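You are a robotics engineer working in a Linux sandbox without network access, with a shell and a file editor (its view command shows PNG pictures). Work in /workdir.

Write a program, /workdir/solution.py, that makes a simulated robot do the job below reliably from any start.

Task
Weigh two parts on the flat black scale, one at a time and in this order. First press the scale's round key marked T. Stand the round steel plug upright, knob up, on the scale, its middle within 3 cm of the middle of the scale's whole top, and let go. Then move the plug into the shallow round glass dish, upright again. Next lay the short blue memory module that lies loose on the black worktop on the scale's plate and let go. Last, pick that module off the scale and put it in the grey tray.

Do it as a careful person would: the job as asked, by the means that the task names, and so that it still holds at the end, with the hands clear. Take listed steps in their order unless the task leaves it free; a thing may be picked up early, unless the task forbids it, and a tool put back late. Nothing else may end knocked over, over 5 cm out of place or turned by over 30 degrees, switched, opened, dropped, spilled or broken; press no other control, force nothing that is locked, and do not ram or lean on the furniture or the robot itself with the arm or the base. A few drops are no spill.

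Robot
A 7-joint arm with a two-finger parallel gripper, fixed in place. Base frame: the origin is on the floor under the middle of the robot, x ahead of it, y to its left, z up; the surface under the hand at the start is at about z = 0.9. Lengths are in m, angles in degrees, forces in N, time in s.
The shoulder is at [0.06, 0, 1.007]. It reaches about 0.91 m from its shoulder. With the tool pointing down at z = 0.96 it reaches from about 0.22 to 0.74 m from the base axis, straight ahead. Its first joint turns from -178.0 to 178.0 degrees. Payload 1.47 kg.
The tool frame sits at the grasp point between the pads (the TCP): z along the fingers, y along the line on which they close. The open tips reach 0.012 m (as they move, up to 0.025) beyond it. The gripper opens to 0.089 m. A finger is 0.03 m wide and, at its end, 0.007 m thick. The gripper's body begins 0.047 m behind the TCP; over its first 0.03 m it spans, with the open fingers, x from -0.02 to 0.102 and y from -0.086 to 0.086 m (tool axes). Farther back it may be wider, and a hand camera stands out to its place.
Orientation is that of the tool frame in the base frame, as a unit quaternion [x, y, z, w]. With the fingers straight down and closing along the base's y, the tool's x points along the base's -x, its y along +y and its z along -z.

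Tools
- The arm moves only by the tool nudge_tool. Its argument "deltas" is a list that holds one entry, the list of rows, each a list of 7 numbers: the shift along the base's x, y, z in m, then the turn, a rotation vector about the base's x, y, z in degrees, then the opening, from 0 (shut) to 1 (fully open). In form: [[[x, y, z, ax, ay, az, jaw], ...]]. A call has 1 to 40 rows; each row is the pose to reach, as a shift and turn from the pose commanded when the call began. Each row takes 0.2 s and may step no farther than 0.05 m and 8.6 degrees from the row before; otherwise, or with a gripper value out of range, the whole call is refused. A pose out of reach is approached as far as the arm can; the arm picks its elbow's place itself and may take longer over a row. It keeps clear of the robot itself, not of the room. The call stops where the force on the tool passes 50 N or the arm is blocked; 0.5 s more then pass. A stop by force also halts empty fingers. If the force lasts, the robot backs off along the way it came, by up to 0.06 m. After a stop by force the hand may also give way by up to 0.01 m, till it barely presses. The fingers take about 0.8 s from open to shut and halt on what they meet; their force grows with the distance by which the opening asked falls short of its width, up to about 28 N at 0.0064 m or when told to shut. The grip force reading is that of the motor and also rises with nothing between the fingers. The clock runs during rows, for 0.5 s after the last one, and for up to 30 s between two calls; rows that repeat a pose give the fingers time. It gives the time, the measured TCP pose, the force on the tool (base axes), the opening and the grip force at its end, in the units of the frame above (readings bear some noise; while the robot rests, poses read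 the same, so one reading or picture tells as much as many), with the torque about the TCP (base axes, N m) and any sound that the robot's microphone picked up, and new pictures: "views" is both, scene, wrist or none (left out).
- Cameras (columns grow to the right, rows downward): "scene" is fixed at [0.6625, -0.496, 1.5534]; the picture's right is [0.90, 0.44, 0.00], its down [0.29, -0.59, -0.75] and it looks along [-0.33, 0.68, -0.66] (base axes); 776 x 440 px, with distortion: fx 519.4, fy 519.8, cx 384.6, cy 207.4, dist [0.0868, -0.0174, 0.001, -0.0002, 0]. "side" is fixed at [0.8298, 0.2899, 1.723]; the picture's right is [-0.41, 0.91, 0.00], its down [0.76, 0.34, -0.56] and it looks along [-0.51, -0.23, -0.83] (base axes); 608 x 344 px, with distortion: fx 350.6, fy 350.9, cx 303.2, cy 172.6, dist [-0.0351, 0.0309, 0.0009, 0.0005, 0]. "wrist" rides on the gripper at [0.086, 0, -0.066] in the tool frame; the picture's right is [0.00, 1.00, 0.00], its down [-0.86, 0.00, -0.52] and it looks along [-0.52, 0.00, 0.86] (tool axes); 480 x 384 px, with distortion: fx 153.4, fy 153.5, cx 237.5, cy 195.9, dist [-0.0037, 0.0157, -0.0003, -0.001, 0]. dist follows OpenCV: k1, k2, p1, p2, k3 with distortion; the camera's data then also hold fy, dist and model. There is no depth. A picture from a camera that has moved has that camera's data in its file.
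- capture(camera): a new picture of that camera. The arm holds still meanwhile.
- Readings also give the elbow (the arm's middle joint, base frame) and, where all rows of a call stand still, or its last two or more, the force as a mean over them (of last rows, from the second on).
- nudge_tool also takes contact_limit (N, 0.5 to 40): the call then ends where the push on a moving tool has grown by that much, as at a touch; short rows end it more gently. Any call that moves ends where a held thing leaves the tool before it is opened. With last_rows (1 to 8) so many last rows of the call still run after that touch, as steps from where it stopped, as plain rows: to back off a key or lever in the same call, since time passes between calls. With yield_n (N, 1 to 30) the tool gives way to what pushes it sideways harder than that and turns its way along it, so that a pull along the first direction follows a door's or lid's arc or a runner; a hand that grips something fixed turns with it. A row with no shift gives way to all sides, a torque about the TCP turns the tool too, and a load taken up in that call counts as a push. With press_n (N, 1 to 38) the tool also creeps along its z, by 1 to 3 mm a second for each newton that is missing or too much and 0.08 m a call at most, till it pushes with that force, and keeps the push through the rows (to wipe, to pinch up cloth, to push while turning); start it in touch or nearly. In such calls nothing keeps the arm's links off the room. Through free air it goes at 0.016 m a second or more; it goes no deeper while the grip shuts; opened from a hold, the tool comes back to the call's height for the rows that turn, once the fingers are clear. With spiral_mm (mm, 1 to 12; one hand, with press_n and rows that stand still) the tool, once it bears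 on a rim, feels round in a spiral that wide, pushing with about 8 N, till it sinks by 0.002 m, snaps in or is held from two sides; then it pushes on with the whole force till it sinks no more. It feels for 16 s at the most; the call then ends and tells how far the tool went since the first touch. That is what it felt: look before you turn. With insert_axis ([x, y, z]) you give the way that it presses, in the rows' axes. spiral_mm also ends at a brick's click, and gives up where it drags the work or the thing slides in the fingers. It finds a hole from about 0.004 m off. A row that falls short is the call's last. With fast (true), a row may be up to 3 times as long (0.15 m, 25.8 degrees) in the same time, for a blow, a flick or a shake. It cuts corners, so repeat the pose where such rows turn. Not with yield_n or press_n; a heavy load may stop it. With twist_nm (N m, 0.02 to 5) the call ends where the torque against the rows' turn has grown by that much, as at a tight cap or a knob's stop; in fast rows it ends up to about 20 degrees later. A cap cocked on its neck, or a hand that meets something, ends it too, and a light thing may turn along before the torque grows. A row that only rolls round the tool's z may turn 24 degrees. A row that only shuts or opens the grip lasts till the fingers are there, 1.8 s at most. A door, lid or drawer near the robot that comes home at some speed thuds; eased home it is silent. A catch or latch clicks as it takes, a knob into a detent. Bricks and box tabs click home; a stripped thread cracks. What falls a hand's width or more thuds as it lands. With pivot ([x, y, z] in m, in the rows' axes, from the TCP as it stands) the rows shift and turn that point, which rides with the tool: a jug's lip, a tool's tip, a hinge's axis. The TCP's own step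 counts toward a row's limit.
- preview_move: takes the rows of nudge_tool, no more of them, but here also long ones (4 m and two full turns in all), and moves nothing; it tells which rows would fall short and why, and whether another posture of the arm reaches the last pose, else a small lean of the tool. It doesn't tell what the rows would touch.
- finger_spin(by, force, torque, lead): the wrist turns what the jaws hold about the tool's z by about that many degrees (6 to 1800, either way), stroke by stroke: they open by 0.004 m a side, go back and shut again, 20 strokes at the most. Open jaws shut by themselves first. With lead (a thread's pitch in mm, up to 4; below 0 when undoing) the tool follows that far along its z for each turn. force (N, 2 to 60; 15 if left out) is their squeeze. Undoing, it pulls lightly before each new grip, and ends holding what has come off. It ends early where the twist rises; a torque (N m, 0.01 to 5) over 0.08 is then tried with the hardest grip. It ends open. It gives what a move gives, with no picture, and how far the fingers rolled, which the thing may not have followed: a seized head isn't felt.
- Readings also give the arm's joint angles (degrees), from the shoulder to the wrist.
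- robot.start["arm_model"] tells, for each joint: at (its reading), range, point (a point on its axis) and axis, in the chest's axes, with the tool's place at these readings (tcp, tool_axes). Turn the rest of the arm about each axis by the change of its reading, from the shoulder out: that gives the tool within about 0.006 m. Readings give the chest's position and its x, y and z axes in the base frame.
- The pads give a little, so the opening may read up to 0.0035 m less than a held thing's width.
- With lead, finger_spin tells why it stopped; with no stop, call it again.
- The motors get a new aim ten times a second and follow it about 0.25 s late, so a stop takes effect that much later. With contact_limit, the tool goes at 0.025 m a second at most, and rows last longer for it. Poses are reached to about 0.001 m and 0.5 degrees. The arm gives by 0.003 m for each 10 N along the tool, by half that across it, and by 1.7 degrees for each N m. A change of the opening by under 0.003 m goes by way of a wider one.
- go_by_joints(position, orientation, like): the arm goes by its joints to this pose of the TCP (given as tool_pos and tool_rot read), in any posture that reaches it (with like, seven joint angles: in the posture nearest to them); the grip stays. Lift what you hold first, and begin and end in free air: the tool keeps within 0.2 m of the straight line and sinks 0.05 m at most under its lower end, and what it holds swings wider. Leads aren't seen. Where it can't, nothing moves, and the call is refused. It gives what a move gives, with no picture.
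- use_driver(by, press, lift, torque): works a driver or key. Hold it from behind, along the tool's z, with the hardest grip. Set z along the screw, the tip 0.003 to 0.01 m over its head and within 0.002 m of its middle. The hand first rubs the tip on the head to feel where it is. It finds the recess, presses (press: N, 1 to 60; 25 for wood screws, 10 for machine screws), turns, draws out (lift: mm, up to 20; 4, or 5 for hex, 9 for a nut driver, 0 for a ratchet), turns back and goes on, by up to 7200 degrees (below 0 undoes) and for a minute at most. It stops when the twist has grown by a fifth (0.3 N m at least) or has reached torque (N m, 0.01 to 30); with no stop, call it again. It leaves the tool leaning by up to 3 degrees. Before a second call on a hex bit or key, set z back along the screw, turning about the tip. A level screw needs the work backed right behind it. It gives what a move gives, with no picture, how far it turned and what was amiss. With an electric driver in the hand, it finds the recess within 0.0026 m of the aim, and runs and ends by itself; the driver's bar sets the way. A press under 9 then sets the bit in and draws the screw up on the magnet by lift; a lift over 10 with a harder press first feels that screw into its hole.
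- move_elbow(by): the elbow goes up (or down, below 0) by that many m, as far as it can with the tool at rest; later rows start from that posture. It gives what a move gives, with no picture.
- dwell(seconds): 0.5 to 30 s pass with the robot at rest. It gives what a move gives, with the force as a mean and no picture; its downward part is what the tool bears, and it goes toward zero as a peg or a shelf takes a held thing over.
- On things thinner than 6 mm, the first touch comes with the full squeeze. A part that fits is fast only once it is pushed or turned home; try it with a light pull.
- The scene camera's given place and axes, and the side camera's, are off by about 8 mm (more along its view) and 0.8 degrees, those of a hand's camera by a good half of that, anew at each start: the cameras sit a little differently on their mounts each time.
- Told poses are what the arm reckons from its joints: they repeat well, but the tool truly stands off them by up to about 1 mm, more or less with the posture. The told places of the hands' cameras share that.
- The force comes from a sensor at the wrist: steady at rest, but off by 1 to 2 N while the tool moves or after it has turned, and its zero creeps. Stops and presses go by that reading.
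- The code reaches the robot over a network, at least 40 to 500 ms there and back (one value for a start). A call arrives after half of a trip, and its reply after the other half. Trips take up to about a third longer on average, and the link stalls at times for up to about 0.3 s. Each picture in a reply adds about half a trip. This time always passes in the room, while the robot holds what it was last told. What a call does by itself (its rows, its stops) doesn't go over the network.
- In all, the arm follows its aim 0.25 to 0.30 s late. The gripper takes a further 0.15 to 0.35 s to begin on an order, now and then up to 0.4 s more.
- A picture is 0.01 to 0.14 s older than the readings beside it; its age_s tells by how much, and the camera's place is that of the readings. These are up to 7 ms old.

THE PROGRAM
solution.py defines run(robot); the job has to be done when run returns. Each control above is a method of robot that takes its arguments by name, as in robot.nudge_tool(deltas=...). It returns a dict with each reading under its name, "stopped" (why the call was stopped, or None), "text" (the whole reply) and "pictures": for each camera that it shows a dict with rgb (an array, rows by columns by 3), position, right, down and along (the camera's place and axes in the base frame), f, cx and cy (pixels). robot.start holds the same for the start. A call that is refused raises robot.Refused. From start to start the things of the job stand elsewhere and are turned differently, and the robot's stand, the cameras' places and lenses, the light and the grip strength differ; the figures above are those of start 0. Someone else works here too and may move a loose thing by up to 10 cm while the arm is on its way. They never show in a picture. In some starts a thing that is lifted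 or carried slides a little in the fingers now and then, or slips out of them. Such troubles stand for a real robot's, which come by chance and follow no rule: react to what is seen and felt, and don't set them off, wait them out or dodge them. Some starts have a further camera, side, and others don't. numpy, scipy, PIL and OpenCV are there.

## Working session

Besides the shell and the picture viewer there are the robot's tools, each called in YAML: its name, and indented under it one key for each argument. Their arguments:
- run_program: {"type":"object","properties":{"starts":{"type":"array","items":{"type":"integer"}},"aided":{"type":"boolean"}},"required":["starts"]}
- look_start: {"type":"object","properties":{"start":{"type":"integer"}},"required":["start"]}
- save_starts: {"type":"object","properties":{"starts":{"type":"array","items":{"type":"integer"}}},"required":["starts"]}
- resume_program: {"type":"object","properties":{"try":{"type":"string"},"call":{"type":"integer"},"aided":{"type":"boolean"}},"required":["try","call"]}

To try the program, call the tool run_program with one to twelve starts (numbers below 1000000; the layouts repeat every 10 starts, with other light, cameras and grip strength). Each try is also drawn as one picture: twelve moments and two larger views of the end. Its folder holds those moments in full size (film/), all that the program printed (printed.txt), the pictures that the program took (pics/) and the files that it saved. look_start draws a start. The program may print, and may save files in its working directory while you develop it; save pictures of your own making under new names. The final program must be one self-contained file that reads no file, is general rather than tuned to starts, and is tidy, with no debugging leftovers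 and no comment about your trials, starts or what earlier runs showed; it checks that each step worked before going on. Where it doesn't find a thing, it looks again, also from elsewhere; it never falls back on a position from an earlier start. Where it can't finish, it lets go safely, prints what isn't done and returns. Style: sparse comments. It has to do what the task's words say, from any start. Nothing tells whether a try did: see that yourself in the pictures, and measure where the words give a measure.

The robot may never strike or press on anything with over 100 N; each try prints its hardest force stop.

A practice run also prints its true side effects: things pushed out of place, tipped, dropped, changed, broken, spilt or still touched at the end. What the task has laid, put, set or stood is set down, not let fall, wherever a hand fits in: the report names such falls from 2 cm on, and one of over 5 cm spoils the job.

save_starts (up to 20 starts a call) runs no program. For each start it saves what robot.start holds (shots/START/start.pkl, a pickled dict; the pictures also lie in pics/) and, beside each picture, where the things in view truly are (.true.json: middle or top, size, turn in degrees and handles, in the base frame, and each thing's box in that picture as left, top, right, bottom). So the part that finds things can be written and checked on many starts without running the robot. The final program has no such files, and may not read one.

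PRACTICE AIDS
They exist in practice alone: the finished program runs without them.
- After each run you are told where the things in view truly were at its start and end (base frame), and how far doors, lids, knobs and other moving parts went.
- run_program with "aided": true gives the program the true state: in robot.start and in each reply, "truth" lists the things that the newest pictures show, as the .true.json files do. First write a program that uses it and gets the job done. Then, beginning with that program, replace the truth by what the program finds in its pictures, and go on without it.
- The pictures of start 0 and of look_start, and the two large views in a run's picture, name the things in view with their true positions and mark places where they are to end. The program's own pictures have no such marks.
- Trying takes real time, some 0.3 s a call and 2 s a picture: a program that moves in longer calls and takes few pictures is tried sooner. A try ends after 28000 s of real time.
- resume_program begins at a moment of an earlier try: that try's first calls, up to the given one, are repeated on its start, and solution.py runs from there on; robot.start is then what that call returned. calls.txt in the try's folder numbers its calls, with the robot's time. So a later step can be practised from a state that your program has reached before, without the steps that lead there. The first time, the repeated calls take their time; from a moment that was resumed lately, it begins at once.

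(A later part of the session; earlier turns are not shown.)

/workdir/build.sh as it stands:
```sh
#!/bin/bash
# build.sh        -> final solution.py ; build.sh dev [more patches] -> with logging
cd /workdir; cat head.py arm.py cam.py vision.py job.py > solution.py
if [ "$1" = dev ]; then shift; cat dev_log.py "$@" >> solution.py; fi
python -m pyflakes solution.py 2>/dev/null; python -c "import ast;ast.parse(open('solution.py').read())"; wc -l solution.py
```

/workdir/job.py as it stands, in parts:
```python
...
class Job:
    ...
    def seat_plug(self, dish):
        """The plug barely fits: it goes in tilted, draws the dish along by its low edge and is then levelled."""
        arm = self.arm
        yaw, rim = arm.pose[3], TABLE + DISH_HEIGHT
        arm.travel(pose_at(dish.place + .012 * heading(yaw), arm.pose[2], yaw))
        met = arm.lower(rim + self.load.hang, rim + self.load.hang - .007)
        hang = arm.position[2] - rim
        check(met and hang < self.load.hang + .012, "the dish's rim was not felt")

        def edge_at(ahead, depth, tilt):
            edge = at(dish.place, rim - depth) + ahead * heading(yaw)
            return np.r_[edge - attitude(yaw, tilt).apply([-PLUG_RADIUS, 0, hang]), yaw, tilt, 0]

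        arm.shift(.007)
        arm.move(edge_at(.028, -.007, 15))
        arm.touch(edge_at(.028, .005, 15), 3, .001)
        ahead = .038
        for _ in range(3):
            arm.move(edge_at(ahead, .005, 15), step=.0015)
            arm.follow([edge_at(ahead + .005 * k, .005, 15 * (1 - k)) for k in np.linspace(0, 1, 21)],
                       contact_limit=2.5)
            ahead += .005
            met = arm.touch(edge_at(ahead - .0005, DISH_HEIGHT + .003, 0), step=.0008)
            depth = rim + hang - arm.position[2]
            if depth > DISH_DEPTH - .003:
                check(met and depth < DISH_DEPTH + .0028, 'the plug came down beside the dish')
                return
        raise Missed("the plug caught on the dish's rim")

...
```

```bash
cd /workdir && python - <<'E'
s=open('job.py').read()
a="""        ahead = .038
        for _ in range(3):"""
assert a in s
s=s.replace(a,"""        ahead = .038
        for _ in range(4):""")
open('job.py','w').write(s)
E
./build.sh; python -m pyflakes --version; awk 'length>120{print FILENAME": "FNR}' solution.py; grep -nE "open\(|truth|print\(|_log|pickle|json" solution.py; python - <<'E'
import ast,re,collections
src=open('/workdir/solution.py').read(); t=ast.parse(src)
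names=[]
for n in ast.walk(t):
    if isinstance(n,(ast.FunctionDef,ast.ClassDef)): names.append(n.name)
    if isinstance(n,ast.Name) and isinstance(n.ctx,ast.Store): names.append(n.id)
    if isinstance(n,ast.Attribute) and isinstance(n.ctx,ast.Store): names.append(n.attr)
    if isinstance(n,ast.alias): names.append(n.asname or n.name)
print('used once:',[n for n in set(names) if len(re.findall(r'\b'+n+r'\b',src))<2])
E
grep -nE "#|\"\"\"" solution.py | cut -c1-150; sed -n '/^class Lookout/,/def pick_module/p' solution.py
```

```text
1061 solution.py
1058:            print(f'Stopped because {trouble}. Not done: ' + '; '.join(name for name, _ in steps[k:]) + '.')
1061:        print('All steps are done.')
used once: []
1:"""Weighs the steel plug and the blue memory module on the bench scale and puts them away."""
14:ARM_LENGTH = 0.644              # from the shoulder to the wrist, short of full stretch
15:WRIST_TO_TCP = (0.247, 0.076)   # along the tool, and outward across it
18:FINGER_PROFILE = [(0, .008), (.015, .009), (.021, .015), (.05, .029)]   # height over the tip, thickness
20:CLEAR_HEIGHT = 1.0              # of the TCP, when the empty hand crosses the bench
21:CARRY_HEIGHT = 0.941            # of a held thing's underside: just over the tray's rim
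22:OPEN_DEPTH = 0.315              # of the bench behind the scale's display, where the hand has room
23:SNAG_FORCE = 1.1                # well over the module's weight and the sensor's noise
45:    """A step did not come off and may be tried again."""
91:    """How far points lie outside a rectangle, along its length and across it."""
94:# ---------------------------------------------------------------- the arm
97:    """Fingers down, camera on the side opposite to heading(yaw); pitch raises the camera."""
106:    """A yaw that trails the camera along the bench, away from the tall things at its back."""
111:    """The yaw along the same line that the last joint reaches at this place."""
117:    """How far the fingertips stand out beyond the TCP at this opening."""
123:    """The TCP's pose that puts a point of the tool at this pose, leaning outward if the arm is too short."""
138:    """The pose with the fingertips either side of a place; of a pitched hand, their low corners."""
144:    """The least gap from the fingers to boxes (centre, yaw, size, top, side); side is 1 outside, -1 inside."""
156:    """A pose is [x, y, z, yaw, pitch, roll]; yaw runs on unwrapped, as the last joint does."""
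180:        """The weight that the hand has taken up since it last began to feel its way down."""
188:        """Height of each fingertip's lowest edge, the one on the tool's +y side first."""
194:        """Goes by the joints to a posture with the elbow up and the last joint mid-range."""
201:        """Runs through the poses; returns False if the robot stopped on the way."""
252:        """The empty hand crosses over high; a held thing stays low, so that it cannot fall far."""
260:        """Creeps toward the pose; returns whether something was met."""
264:        """Goes straight down till something is met, creeping from a little above the expected TCP height."""
274:        """Squeezes with full force, but does not sweep on if nothing is there."""
286:# ---------------------------------------------------------------- pictures
293:    """Takes out the colour cast, judged by the greys, which are the coolest large part of the room."""
302:    """One camera picture. `mount` is the camera's shift and turn from its told place, in its own axes."""
332:        """Marks the pixels that the gripper's fingers and body cover."""
345:        """The colours at a 2-D array of points in the room, and whether each point is in view."""
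353:    """Points of a level square; columns run along x, rows along y."""
360:    """Rows of [x, y, outward normal] along the straight parts of a rectangle."""
374:# ---------------------------------------------------------------- finding things
381:    """At each place, the mean of the image over the ring between two radii."""
401:    """Edge direction as a complex number of doubled angle; its size is near 1 on any clean edge or line."""
443:# parts: (height over what it stands on, outline); turn: the angle after which it looks the same;
444:# bases: the heights that it may stand on; good: the least score that counts; view: the TCP's height for a look
470:    """How well the shape fits at each place of a level grid, and at which yaw."""
512:    """The best fit of the shape near a place."""
521:    """The plug with its edge on the table and its disc sloping down along x."""
530:    """The best fit for a plug that may lean on an edge; by outline alone, as it then mirrors the bench."""
539:    """Allowed places where several of the pictures agree on the shape, the likeliest first."""
558:    """The pixels where the bright display ends along each normal, their normals, and which are trustworthy."""
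572:    """The wrist camera's true mount, from several views of the scale's display, and the misfit in pixels."""
599:    """The place for the module: that half of the tray's floor which shows the least colour."""
609:# ---------------------------------------------------------------- looking about
612:    """Finds things roughly in a survey of the bench, and exactly with the wrist camera close up."""
614:    # radius, height and turn of the hand, and the azimuths at which it stops
629:        """Whether places are within reach, and short of the tall things at the back of the bench."""
658:        """Looks at a place, and once more from closer by if the thing stands aside; None if it is not seen."""
675:        """Places worth a look; the longer nothing better turns up, the fainter a match may be."""
709:# ---------------------------------------------------------------- the job
711:# width: of the thing between the fingers; jaws: the opening to go round it;
712:# turn: of the hand from the thing's long axis; shift: of the fingers from its middle
714:# hang: from the TCP down to the thing's underside; origin: the pose in which it was gripped
719:# pitched, so that only the corners of the tips go down, between low things beside the module
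735:    """The corners by which the plug gets past the front of the tray; none if the tray is not in its way."""
771:        self.eyes.calibrate(self.eyes.locate(SCALE._replace(good=.4)))    # the camera is still a little off
793:            self.weigh_plug()    # after a slip, the scale is a level place for a new grip
823:        end_first = lined_up(tray.place, self.scale.yaw + 90)    # so it cannot drop between scale and tray
834:        """Keeps the plug away from the tray, whose rim would topple it if it slipped."""
850:        """Rests the fingertips on the plug's disc, either side of the knob, and grips from just above it."""
889:        """Looks again from straight above, where a raised or leaning module does not seem shifted."""
895:        """Slides a hemmed-in module a little toward the bench's front, with the fingertips on its back."""
905:        """Frees a module whose end is caught under the scale's overhanging edge."""
915:        """The grip, its place and its yaw that leave the fingers most room and have not failed yet."""
920:        slope = .35 if module.place[2] > TABLE + .005 else 0    # a raised module may be had by its high end
935:        """Feels the ground under each finger, so that both come down beside the thin board's edges."""
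956:            arm.shift(.0015)    # wide fingers stretch out as they shut
978:            self.arm.shift(.001)    # opening fingers that touch the ground would drag it
982:        """The plug barely fits: it goes in tilted, draws the dish along by its low edge and is then levelled."""
1020:        """Puts back what is still held, or notes where it fell, and lifts the hand."""
1032:        """Repeats a step till it has worked; returns what went wrong last if it never does."""
class Lookout:
    """Finds things roughly in a survey of the bench, and exactly with the wrist camera close up."""

    # radius, height and turn of the hand, and the azimuths at which it stops
    SURVEYS = [(.42, 1.11, 80, (70, 45, 20, -5)), (.40, 1.13, 40, (80, 55, 30, 5, -15)),
               (.38, 1.12, 125, (75, 50, 25, 0))]

    def __init__(self, robot, arm):
        self.robot = robot
        self.arm = arm
        self.mount = np.zeros(6)
        self.scale = None
        self.surveys = 0
        self.fixed_views = []
        self.wrist_views = []
        self.last = {}

    def open_ground(self, points):
        """Whether places are within reach, and short of the tall things at the back of the bench."""
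        radius = np.linalg.norm(points[..., :2] - SHOULDER[:2], axis=-1)
        depth = (points - self.scale.place) @ heading(self.scale.yaw) if self.scale else 0
        return (radius > .18) & (radius < .78) & (depth < OPEN_DEPTH)

    def capture(self, camera):
        return self.robot.capture(camera=camera)['pictures'][camera]

    def snap(self, pose):
        try:
            self.arm.travel(pose, rest=1, picture=True)
        except FellShort:
            pass
        data = (self.arm.reply.get('pictures') or {}).get('wrist') or self.capture('wrist')
        return Picture(data, self.mount, self.arm.opening)

    def survey(self):
        radius, height, turn, azimuths = self.SURVEYS[self.surveys % len(self.SURVEYS)]
        self.surveys += 1
        self.arm.rise()
        self.arm.move(np.r_[at(self.arm.pose, height), self.arm.pose[3:]], width=0)
        self.wrist_views = []
        for az in azimuths:
            self.wrist_views.append(self.snap(pose_at(SHOULDER + radius * heading(az), height, az + turn)))
            if az == azimuths[0]:
                self.fixed_views = [Picture(self.capture(camera)) for camera in ('scene', 'side')
                                    if camera in self.robot.start['pictures']]

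    def look(self, shape, place, height, turn=80, offset=.03):
        """Looks at a place, and once more from closer by if the thing stands aside; None if it is not seen."""
        for _ in range(3):
            yaw = azimuth(place) + turn
            found = find(self.snap(pose_at(place + offset * heading(yaw), height, yaw)), shape, place, .12)
            if shape.name == PLUG.name and found.score < .65:
                found = with_lean(found)
            centred = distance(found.place, place) < .025
            expected = shape.name in self.last and distance(found.place, self.last[shape.name]) < .01
            if centred and found.score >= shape.good * (.65 if expected else 1):
                self.last[shape.name] = found.place
                return found
            if centred or found.score < .75 * shape.good or not self.open_ground(found.place):
                break
            place = found.place
        return None

    def guesses(self, shape):
        """Places worth a look; the longer nothing better turns up, the fainter a match may be."""
        known = [self.last[shape.name]] if shape.name in self.last else []
        if self.wrist_views:
            for place in known or search(self.wrist_views + self.fixed_views, shape, self.open_ground)[:1]:
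                yield shape, place
        for share in (.9, .8, .7):
            self.survey()
            faint = shape._replace(good=share * shape.good)
            for place in search(self.wrist_views + self.fixed_views, faint, self.open_ground) + known:
                yield faint, place

    def locate(self, shape):
        for sought, place in self.guesses(shape):
            for turn in (80, 35):
                found = self.look(sought, place, shape.view, turn)
                if found:
                    return found
        raise NotFound(f'the {shape.name} was not found')

    def calibrate(self, scale):
        views = [find(scale.picture, DISPLAY, scale.place, .01)]
        for turn, height, offset in ((110, .99, .07), (200, 1.04, .06), (110, 1.08, 0), (155, 1.02, .04)):
            yaw = azimuth(scale.place) + turn
            picture = self.snap(pose_at(scale.place + offset * heading(yaw), height, yaw))
            views.append(find(picture, DISPLAY, scale.place, .025))
        views = [view for view in views if view.score >= DISPLAY.good]
        check(len(views) >= 3, "the scale's display was not seen clearly")
        mount, error = fit_mount(views)
        check(error < .6, 'the views of the display did not agree')
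        self.mount, self.scale = mount, scale
        for picture in self.wrist_views:
            picture.place(mount)


# ---------------------------------------------------------------- the job

# width: of the thing between the fingers; jaws: the opening to go round it;
# turn: of the hand from the thing's long axis; shift: of the fingers from its middle
Grip = namedtuple('Grip', 'shape width jaws pitch turn shift', defaults=(0, 0, 0))
# hang: from the TCP down to the thing's underside; origin: the pose in which it was gripped
Load = namedtuple('Load', 'grip hang origin')

BY_KNOB = Grip(PLUG, .020, .044)
BY_SIDES = [Grip(MODULE, MODULE_SIZE[1], .038, shift=shift) for shift in (0, .014, -.014, .026, -.026)]
# pitched, so that only the corners of the tips go down, between low things beside the module
BY_ENDS = [Grip(MODULE, MODULE_SIZE[0], .077, 20, turn, shift) for shift in (0, .007, -.007) for turn in (90, -90)]
BY_CORNERS = [Grip(MODULE, width, width + .009, 0, turn)
              for width, turn in ((.068, 90), (.0727, 78), (.0727, 102), (.0743, 66), (.0743, 114))]


def on_scale(scale, from_display):
    return scale.place + from_display * heading(scale.yaw)


def in_tray(module, tray):
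    ends = module.place + np.outer([-.5, .5], MODULE_SIZE[0] * heading(module.yaw))
    return beyond(ends, tray.place, tray.yaw, TRAY_SIZE).max() < -.005


def way_round(start, goal, tray, back):
    """The corners by which the plug gets past the front of the tray; none if the tray is not in its way."""
    size = np.add(TRAY_SIZE, 2 * (PLUG_RADIUS + .02))
    corners = tray.place[:2] + turned(size / 2 * [[1, 1], [1, -1], [-1, 1], [-1, -1]], tray.yaw)
    corners = sorted(corners, key=lambda corner: corner @ back[:2])[:3]

    def cost(stops):
        path = np.array([start[:2], *stops, goal[:2]])
        overlap = np.maximum(-beyond(np.linspace(path[:-1], path[1:]), tray.place, tray.yaw, size).max(-1), 0)
        return np.linalg.norm(np.diff(path, axis=0), axis=1) @ (1 + 300 * overlap.mean(0)) + .005 * len(stops)

    return min((stops for count in range(4) for stops in permutations(corners, count)), key=cost)


class Job:
    def __init__(self, robot):
        self.robot = robot
        self.arm = Arm(robot)
        self.eyes = Lookout(robot, self.arm)
        self.load = None
        self.scale = None
        self.tray = None
        self.failed_grips = []

    def off_scale(self, place):
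        return beyond(place, on_scale(self.scale, DISPLAY_TO_MIDDLE), self.scale.yaw, SCALE_SIZE)

    def off_tray(self, place):
        return beyond(place, self.tray.place, self.tray.yaw, TRAY_SIZE)

    def get_ready(self):
        if not self.eyes.surveys:
            try:
                self.arm.unwind(at(SHOULDER + .4 * heading(25), 1.18))
            except self.robot.Refused:
                pass
        self.eyes.last.clear()
        self.eyes.calibrate(self.eyes.locate(SCALE._replace(good=.4)))    # the camera is still a little off

    def tare(self):
        arm = self.arm
        scale = self.eyes.locate(SCALE)
        key = scale.place + DISPLAY_TO_KEY * heading(scale.yaw - 90)
        pose = tips_at(key, TABLE + KEY_HEIGHT, easy_yaw(key), 0)
        arm.travel(pose + [0, 0, .025, 0, 0, 0], width=0)
        arm.lower(pose[2], pose[2] - .009, force=6)
        heard = arm.reply['text']
        arm.rise()
        check('click' in heard + arm.reply['text'], 'the key did not click')

    def weigh_plug(self):
        self.scale, self.tray = self.eyes.locate(SCALE), self.eyes.locate(TRAY)
        self.pick_plug()
        self.skirt_tray(on_scale(self.scale, DISPLAY_TO_MIDDLE))
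        self.put_on_scale(DISPLAY_TO_MIDDLE)
        self.confirm_on_scale(PLUG, DISPLAY_TO_MIDDLE)

    def store_plug(self):
        if self.off_scale(self.eyes.last[PLUG.name]).max() > -.04:
            self.weigh_plug()    # after a slip, the scale is a level place for a new grip
        dish = self.eyes.locate(DISH)
        self.pick_plug()
        height, yaw = self.arm.pose[2], lined_up(dish.place, self.scale.yaw + 90)
        self.skirt_tray(dish.place + .06 * heading(yaw))
        turn = yaw - azimuth(dish.place)
        dish = (self.eyes.look(DISH, dish.place, height, turn, .06)
                or self.eyes.look(DISH, dish.place, height, turn + 20, .07))
        check(dish, 'the dish was no longer there')
        self.seat_plug(dish)
        place = self.arm.position
        self.let_go()
        check(distance(self.eyes.locate(PLUG).place, place) < .012, 'the plug did not stay in the dish')

    def weigh_module(self):
        self.scale, self.tray = self.eyes.locate(SCALE), self.eyes.locate(TRAY)
        self.pick_module(self.eyes.locate(MODULE))
        self.put_on_scale(DISPLAY_TO_PLATE)
        self.confirm_on_scale(MODULE, DISPLAY_TO_PLATE)

    def store_module(self):
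        self.tray = self.eyes.locate(TRAY)
        module = self.eyes.locate(MODULE)
        if in_tray(module, self.tray):
            return
        self.pick_module(module)
        if self.load.grip not in BY_SIDES or distance(module.place, on_scale(self.scale, DISPLAY_TO_PLATE)) > .06:
            self.put_on_scale(DISPLAY_TO_PLATE)
            raise Missed('the module had to be laid flat again for a good grip')
        arm, tray = self.arm, self.tray
        end_first = lined_up(tray.place, self.scale.yaw + 90)    # so it cannot drop between scale and tray
        for place in (arm.position, tray.place):
            arm.travel(pose_at(place, arm.pose[2], end_first))
        crosswise = lined_up(tray.place, tray.yaw + 90) - azimuth(tray.place)
        tray = self.eyes.look(TRAY, tray.place, arm.pose[2], crosswise, .035)
        check(tray, 'the tray was no longer there')
        place = free_end(tray)
        self.set_down(place, lined_up(place, tray.yaw), TABLE + TRAY_FLOOR)
        check(in_tray(self.eyes.locate(MODULE), self.eyes.locate(TRAY)), 'the module is not in the tray')

    def skirt_tray(self, goal):
        """Keeps the plug away from the tray, whose rim would topple it if it slipped."""
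        for corner in way_round(self.arm.pose, goal, self.tray, heading(self.scale.yaw)):
            self.arm.travel(pose_at(corner, self.arm.pose[2], easy_yaw(corner)))

    def put_on_scale(self, from_display):
        place = on_scale(self.scale, from_display)
        self.set_down(place, easy_yaw(place), TABLE + SCALE_HEIGHT)

    def confirm_on_scale(self, shape, from_display):
        self.robot.dwell(seconds=2)
        thing = self.eyes.locate(shape)
        self.scale = self.eyes.locate(SCALE)
        check(distance(thing.place, on_scale(self.scale, from_display)) < .02,
              f'the {shape.name} is not in its place on the scale')

    def pick_plug(self):
        """Rests the fingertips on the plug's disc, either side of the knob, and grips from just above it."""
        arm = self.arm
        plug = self.eyes.locate(PLUG)
        arm.move(width=BY_KNOB.jaws)
        if not plug.lean:
            plug = self.eyes.look(PLUG, plug.place, plug.place[2] + .08, offset=.02)
            check(plug, 'the plug was not seen from close up')
        sin = heading(plug.lean)[1]
        knob = plug.place + KNOB_HEIGHT * sin * heading(plug.yaw)
        disc = PLUG_DISC_HEIGHT + PLUG_RADIUS * sin
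        pose = tips_at(knob, knob[2] + disc, lined_up(knob, plug.yaw) if plug.lean else arm.pose[3], BY_KNOB.jaws)
        arm.travel(pose + [0, 0, .035, 0, 0, 0])
        met = arm.lower(pose[2], TABLE + tip_reach(BY_KNOB.jaws) - .002)
        check(met and arm.position[2] < pose[2] + .01 + .015 * sin, 'the fingers did not get down beside the knob')
        underside = arm.tips().min() - disc
        arm.shift(.0025)
        self.take_hold(BY_KNOB, underside)
        arm.shift(.009, step=.003)
        self.lift()
    def pick_module(self, module):
python3.13: No module named pyflakes
```

```bash
cd /workdir && ./build.sh && wc -l solution.py && python3 -c "import ast;ast.parse(open('solution.py').read())" && cat solution.py | sed -n 1,400p
```

```text
1061 solution.py
1061 solution.py
"""Weighs the steel plug and the blue memory module on the bench scale and puts them away."""
from collections import namedtuple
from contextlib import suppress
from itertools import permutations

import cv2
import numpy as np
from scipy.fft import fft2, ifft2, next_fast_len
from scipy.optimize import least_squares
from scipy.spatial.transform import Rotation

TABLE = 0.9
SHOULDER = np.array([0.06, 0, 1.007])
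ARM_LENGTH = 0.644              # from the shoulder to the wrist, short of full stretch
WRIST_TO_TCP = (0.247, 0.076)   # along the tool, and outward across it
MAX_OPENING = 0.0889
FINGER_WIDTH = 0.03
FINGER_PROFILE = [(0, .008), (.015, .009), (.021, .015), (.05, .029)]   # height over the tip, thickness
CAMERA_PLACE = (0.0863, 0, -0.065)
CLEAR_HEIGHT = 1.0              # of the TCP, when the empty hand crosses the bench
CARRY_HEIGHT = 0.941            # of a held thing's underside: just over the tray's rim
OPEN_DEPTH = 0.315              # of the bench behind the scale's display, where the hand has room
SNAG_FORCE = 1.1                # well over the module's weight and the sensor's noise
ATTEMPTS = 15

SCALE_SIZE = (0.22, 0.17)
SCALE_HEIGHT = 0.018
DISPLAY_SIZE = (0.0245, 0.0606)
DISPLAY_TO_MIDDLE = 0.085
DISPLAY_TO_PLATE = 0.104
DISPLAY_TO_KEY = 0.055
KEY_HEIGHT = 0.021
PLUG_RADIUS = 0.034
PLUG_DISC_HEIGHT = 0.0065
KNOB_HEIGHT = 0.022
DISH_HEIGHT = 0.015
DISH_DEPTH = 0.011
MODULE_SIZE = (0.068, 0.030)
TRAY_SIZE = (0.19, 0.124)
TRAY_HEIGHT = 0.032
TRAY_FLOOR = 0.004


class Missed(Exception):
    """A step did not come off and may be tried again."""


class Slipped(Missed):
    pass


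class FellShort(Missed):
    pass


class Blocked(Missed):
    pass


class NotFound(Exception):
    pass


def check(condition, trouble):
    if not condition:
        raise Missed(trouble)


def at(p, z):
    return np.array([p[0], p[1], z], float)


def distance(p, q):
    return float(np.hypot(p[0] - q[0], p[1] - q[1]))


def heading(deg):
    return np.array([np.cos(np.radians(deg)), np.sin(np.radians(deg)), 0.0])


def azimuth(p):
    return np.degrees(np.arctan2(p[1] - SHOULDER[1], p[0] - SHOULDER[0]))


def turned(points, yaw):
    c, s = np.cos(np.radians(yaw)), np.sin(np.radians(yaw))
    return np.asarray(points) @ np.array([[c, s], [-s, c]])


def beyond(points, centre, yaw, size):
    """How far points lie outside a rectangle, along its length and across it."""
    return np.abs(turned(points[..., :2] - centre[:2], -yaw)) - np.divide(size, 2)

# ---------------------------------------------------------------- the arm

def attitude(yaw, pitch=0.0, roll=0.0):
    """Fingers down, camera on the side opposite to heading(yaw); pitch raises the camera."""
    return Rotation.from_euler('ZYX', [yaw, 180 + pitch, roll], degrees=True)


def pose_at(p, z, yaw, pitch=0.0, roll=0.0):
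    return np.r_[at(p, z), yaw, pitch, roll]


def easy_yaw(p):
    """A yaw that trails the camera along the bench, away from the tall things at its back."""
    return azimuth(p) + 80


def lined_up(p, yaw):
    """The yaw along the same line that the last joint reaches at this place."""
    lowest = azimuth(p) + 15
    return lowest + (yaw - lowest) % 180


def tip_reach(width):
    """How far the fingertips stand out beyond the TCP at this opening."""
    return np.interp(width, [0, .018, .03, .04, .049, .062, .071, .089],
                     [.0256, .026, .0258, .0252, .0243, .022, .0196, .0135])


def reachable(pose, point=(0, 0, 0)):
    """The TCP's pose that puts a point of the tool at this pose, leaning outward if the arm is too short."""
    out = heading(azimuth(pose))
    cos, sin, _ = heading(pose[3] - azimuth(pose))
    for lean in np.arange(0, 25, .25):
        angles = pose[3:] + [0, -lean * cos, lean * sin]
        along = attitude(*angles).apply([0, 0, 1])
        across = out - (out @ along) * along
        tcp = pose[:3] - attitude(*angles).apply(point)
        wrist = tcp - WRIST_TO_TCP[0] * along - WRIST_TO_TCP[1] * across / np.linalg.norm(across)
        if np.linalg.norm(wrist - SHOULDER) <= ARM_LENGTH:
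            break
    return np.r_[tcp, angles]


def tips_at(p, z, yaw, width, pitch=0.0, roll=0.0):
    """The pose with the fingertips either side of a place; of a pitched hand, their low corners."""
    corner = .003 - FINGER_WIDTH / 2 if pitch else 0
    return reachable(pose_at(p, z, yaw, pitch, roll), (corner, 0, tip_reach(width)))


def clearance(pose, width, walls):
    """The least gap from the fingers to boxes (centre, yaw, size, top, side); side is 1 outside, -1 inside."""
    points = [(x * FINGER_WIDTH, side * (width / 2 + y), tip_reach(width) - up)
              for up in np.linspace(0, .04, 11) for y in (0, np.interp(up, *np.transpose(FINGER_PROFILE)))
              for x in np.linspace(-.5, .5, 5) for side in (1, -1)]
    points = pose[:3] + attitude(*pose[3:]).apply(points)
    gaps = []
    for centre, yaw, size, top, side in walls:
        gaps.append(np.maximum(side * beyond(points, centre, yaw, size).max(1), points[:, 2] - top + .004).min())
    return min(gaps)


class Arm:
    """A pose is [x, y, z, yaw, pitch, roll]; yaw runs on unwrapped, as the last joint does."""

    def __init__(self, robot):
        self.robot = robot
        self.reply = robot.start
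        self.width = self.opening
        self.holding = False
        self.unloaded = 0.0
        self.pose = self.measured(180 - self.reply['joint angles'][6] + azimuth(self.position))

    @property
    def opening(self):
        return self.reply['opening']

    @property
    def position(self):
        return np.array(self.reply['tool_pos'], float)

    @property
    def rotation(self):
        return Rotation.from_quat(self.reply['tool_rot'])

    @property
    def burden(self):
        """The weight that the hand has taken up since it last began to feel its way down."""
        return self.unloaded - self.reply['force'][2]

    def measured(self, yaw):
        turn, pitch, roll = (attitude(yaw).inv() * self.rotation).as_euler('ZYX', degrees=True)
        return np.r_[self.position, yaw - turn, pitch, roll]

    def tips(self):
        """Height of each fingertip's lowest edge, the one on the tool's +y side first."""
        w = self.opening
        corners = np.array([(x * FINGER_WIDTH, w / 2 + y, tip_reach(w)) for x in (-.5, .5) for y in (0, .007)])
        return self.position[2] + [self.rotation.apply(corners * [1, side, 1])[:, 2].min() for side in (1, -1)]

    def unwind(self, p):
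        """Goes by the joints to a posture with the elbow up and the last joint mid-range."""
        yaw, az = easy_yaw(p), azimuth(p)
        self.reply = self.robot.go_by_joints(position=p.tolist(), orientation=attitude(yaw).as_quat().tolist(),
                                             like=[float(az), -5, 0, 90, 0, 95, float(180 - yaw + az)])
        self.pose = self.measured(yaw)

    def follow(self, poses, width=None, picture=False, **options):
        """Runs through the poses; returns False if the robot stopped on the way."""
        if width is not None:
            self.width = width
        jaw = float(np.clip(self.width / MAX_OPENING, 0, 1))
        while poses:
            count = 1
            while count < min(40, len(poses)) and abs(poses[count][3] - self.pose[3]) < 160:
                count += 1
            part, poses = poses[:count], poses[count:]
            back = attitude(*self.pose[3:]).inv()
            rows = [[*(q[:3] - self.pose[:3]), *(attitude(*q[3:]) * back).as_rotvec(degrees=True), jaw]
                    for q in part]
            if picture and not poses:
                options['views'] = 'wrist'
            self.reply = self.robot.nudge_tool(deltas=[np.array(rows).tolist()], **options)
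            stopped = self.reply['stopped']
            slipped = self.holding and ('left the' in (stopped or '') or self.opening < self.width + .002)
            if slipped:
                self.reply = self.robot.dwell(seconds=1)
            reached = self.measured((self.pose[3] + part[-1][3]) / 2)
            short = np.any(np.abs(reached - part[-1]) > np.repeat([.004, 3], 3))
            self.pose = reached if stopped or short else part[-1].copy()
            if slipped:
                self.holding = False
                raise Slipped('it slipped out of the fingers')
            if stopped:
                return False
            if short:
                raise FellShort('the arm could not reach the place')
        return True

    def move(self, pose=None, step=.035, rest=0, **options):
        if pose is None:
            return self.follow([self.pose], **options)
        change = reachable(pose) - self.pose
        count = int(np.ceil(max(1, np.linalg.norm(change[:3]) / step, np.abs(change[3:]).sum() / 6.5)))
        poses = [reachable(self.pose + change * k / count) for k in range(1, count + 1)]
        return self.follow(poses + poses[-1:] * rest, **options)

    def go(self, pose, **options):
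        if not self.move(pose, **options):
            raise Blocked('the way was blocked')

    def shift(self, dz, **options):
        return self.move(self.pose + [0, 0, dz, 0, 0, 0], **options)

    def rise(self):
        if self.pose[2] < CLEAR_HEIGHT:
            self.shift(CLEAR_HEIGHT - self.pose[2])

    def travel(self, pose, **options):
        """The empty hand crosses over high; a held thing stays low, so that it cannot fall far."""
        if not self.holding and distance(pose, self.pose) > .04:
            self.rise()
            if pose[2] < CLEAR_HEIGHT:
                self.go(np.r_[at(pose, CLEAR_HEIGHT), pose[3:]])
        self.go(pose, **options)

    def touch(self, pose, force=2.5, step=.0006):
        """Creeps toward the pose; returns whether something was met."""
        return not self.move(pose, step=step, contact_limit=force)

    def lower(self, expected, lowest, force=2.5):
        """Goes straight down till something is met, creeping from a little above the expected TCP height."""
        def down_to(z):
            return np.r_[at(self.pose, z), self.pose[3:]]

        self.unloaded = self.reply['force'][2]
        if self.pose[2] > expected + .009 and self.touch(down_to(expected + .008), force + 1.5, .003):
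            return True
        return self.touch(down_to(lowest), force)

    def grasp(self, width):
        """Squeezes with full force, but does not sweep on if nothing is there."""
        self.move(width=width - .012)
        check(width - .008 < self.opening < width + .004, 'the fingers did not close on it')
        self.holding = True

    def release(self, width):
        self.holding = False
        self.move(width=width)
        self.shift(.012, step=.004)
        self.rise()


# ---------------------------------------------------------------- pictures

def blur(image, sigma):
    return cv2.GaussianBlur(image, (0, 0), sigma)


def balanced(rgb):
    """Takes out the colour cast, judged by the greys, which are the coolest large part of the room."""
    soft = blur(rgb, 2)
    red, green, blue = soft[(soft.max(-1) < 240) & (soft.min(-1) > 15)].T
    if len(green) < 1000:
        return rgb
    return rgb / np.float32([np.percentile(red / green, 30), 1, np.percentile(blue / green, 70)])


class Picture:
    """One camera picture. `mount` is the camera's shift and turn from its told place, in its own axes."""

    def __init__(self, data, mount=None, opening=None):
        self.data = data
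        self.rgb = balanced(np.asarray(data['rgb'], np.float32))
        self.place(np.zeros(6) if mount is None else mount)
        self.clear = np.ones(self.rgb.shape[:2], np.float32)
        if opening is not None:
            self.hide_hand(opening)

    def place(self, mount):
        told = np.array([self.data[k] for k in ('right', 'down', 'along')], float)
        self.origin = np.asarray(self.data['position'], float) + mount[:3] @ told
        self.axes = Rotation.from_rotvec(mount[3:]).as_matrix().T @ told

    def lens(self, q):
        d = self.data
        depth = np.maximum(q[..., 2], 1e-3)
        x, y = q[..., 0] / depth, q[..., 1] / depth
        k1, k2, p1, p2, k3 = d.get('dist', np.zeros(5))
        r2 = np.minimum(x * x + y * y, 5.0)
        gain = 1 + r2 * (k1 + r2 * (k2 + r2 * k3))
        u = x * gain + 2 * p1 * x * y + p2 * (r2 + 2 * x * x)
        v = y * gain + 2 * p2 * x * y + p1 * (r2 + 2 * y * y)
        return np.stack([d['f'] * u + d['cx'], d.get('fy', d['f']) * v + d['cy']], -1)

    def project(self, points):
        return self.lens((np.asarray(points) - self.origin) @ self.axes.T)

    def hide_hand(self, opening):
        """Marks the pixels that the gripper's fingers and body cover."""
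        tool_to_camera = np.array([[0, 1, 0], [-.856, 0, -.517], [-.517, 0, .856]])
        tip = tip_reach(opening)
        sections = [(-.003, .008), *FINGER_PROFILE, (tip + .05, .056)]
        for side in (1, -1):
            rings = [[(x, side * (opening / 2 + y), tip - up) for x in (-.018, .018) for y in (-.004, thick + .004)]
                     for up, thick in sections]
            for a, b in zip(rings, rings[1:]):
                pixels = self.lens((np.array(a + b) - CAMERA_PLACE) @ tool_to_camera.T)
                cv2.fillConvexPoly(self.clear, cv2.convexHull(pixels.astype(np.int32)), 0)
        self.clear[int(self.data['cy'] + .6 * self.data['f']):] = 0

    def sample(self, points):
        """The colours at a 2-D array of points in the room, and whether each point is in view."""
        pixels = self.project(points).astype(np.float32)
        u, v = pixels[..., 0], pixels[..., 1]
        return (cv2.remap(self.rgb, u, v, cv2.INTER_CUBIC, borderMode=cv2.BORDER_REPLICATE),
                cv2.remap(self.clear, u, v, cv2.INTER_LINEAR) > .99)


def grid(centre, half, z, cell):
    """Points of a level square; columns run along x, rows along y."""
    steps = np.arange(-round(half / cell), round(half / cell) + 1) * cell
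    x, y = np.meshgrid(centre[0] + steps, centre[1] + steps)
    return np.stack([x, y, np.full_like(x, z)], -1)


def box_outline(length, width, centre=(0, 0), corner=.003, spacing=.002):
    """Rows of [x, y, outward normal] along the straight parts of a rectangle."""
    rows = []
    for axis, across, along in ((0, length, width), (1, width, length)):
        for side in (1, -1):
            for t in np.linspace(corner - along / 2, along / 2 - corner, int(along / spacing)):
                rows.append([side * across / 2, t, side, 0] if axis == 0 else [t, side * across / 2, 0, side])
    return np.array(rows) + [*centre, 0, 0]


def ring_outline(radius, centre=(0, 0), count=120):
    a = np.linspace(0, 2 * np.pi, count, endpoint=False)
    return np.c_[radius * np.cos(a) + centre[0], radius * np.sin(a) + centre[1], np.cos(a), np.sin(a)]


# ---------------------------------------------------------------- finding things

def ramp(value, low, high):
    return np.clip((value - low) / (high - low), 0, 1)


def band_mean(image, seen, inner, outer, cell):
    """At each place, the mean of the image over the ring between two radii."""
    r = np.hypot(*grid((0, 0), outer, 0, cell)[..., :2].T)
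    kernel = ((r >= inner) & (r <= outer)).astype(np.float32)
    weight = seen.astype(np.float32)
    return cv2.filter2D(image * weight, -1, kernel) / (cv2.filter2D(weight, -1, kernel) + .02 * kernel.sum())


def brightness(rgb):
    return np.log(np.maximum(rgb.mean(-1), 0) + 12)


def yellowness(rgb):
    return (rgb[..., :2].mean(-1) - rgb[..., 2]) / (np.maximum(rgb.mean(-1), 0) + 15)


def blueness(rgb):
    return (rgb[..., 2] - rgb[..., :2].max(-1)) / (np.maximum(rgb.mean(-1), 0) + 25)


def edge_field(rgb, seen, sharpness):
```

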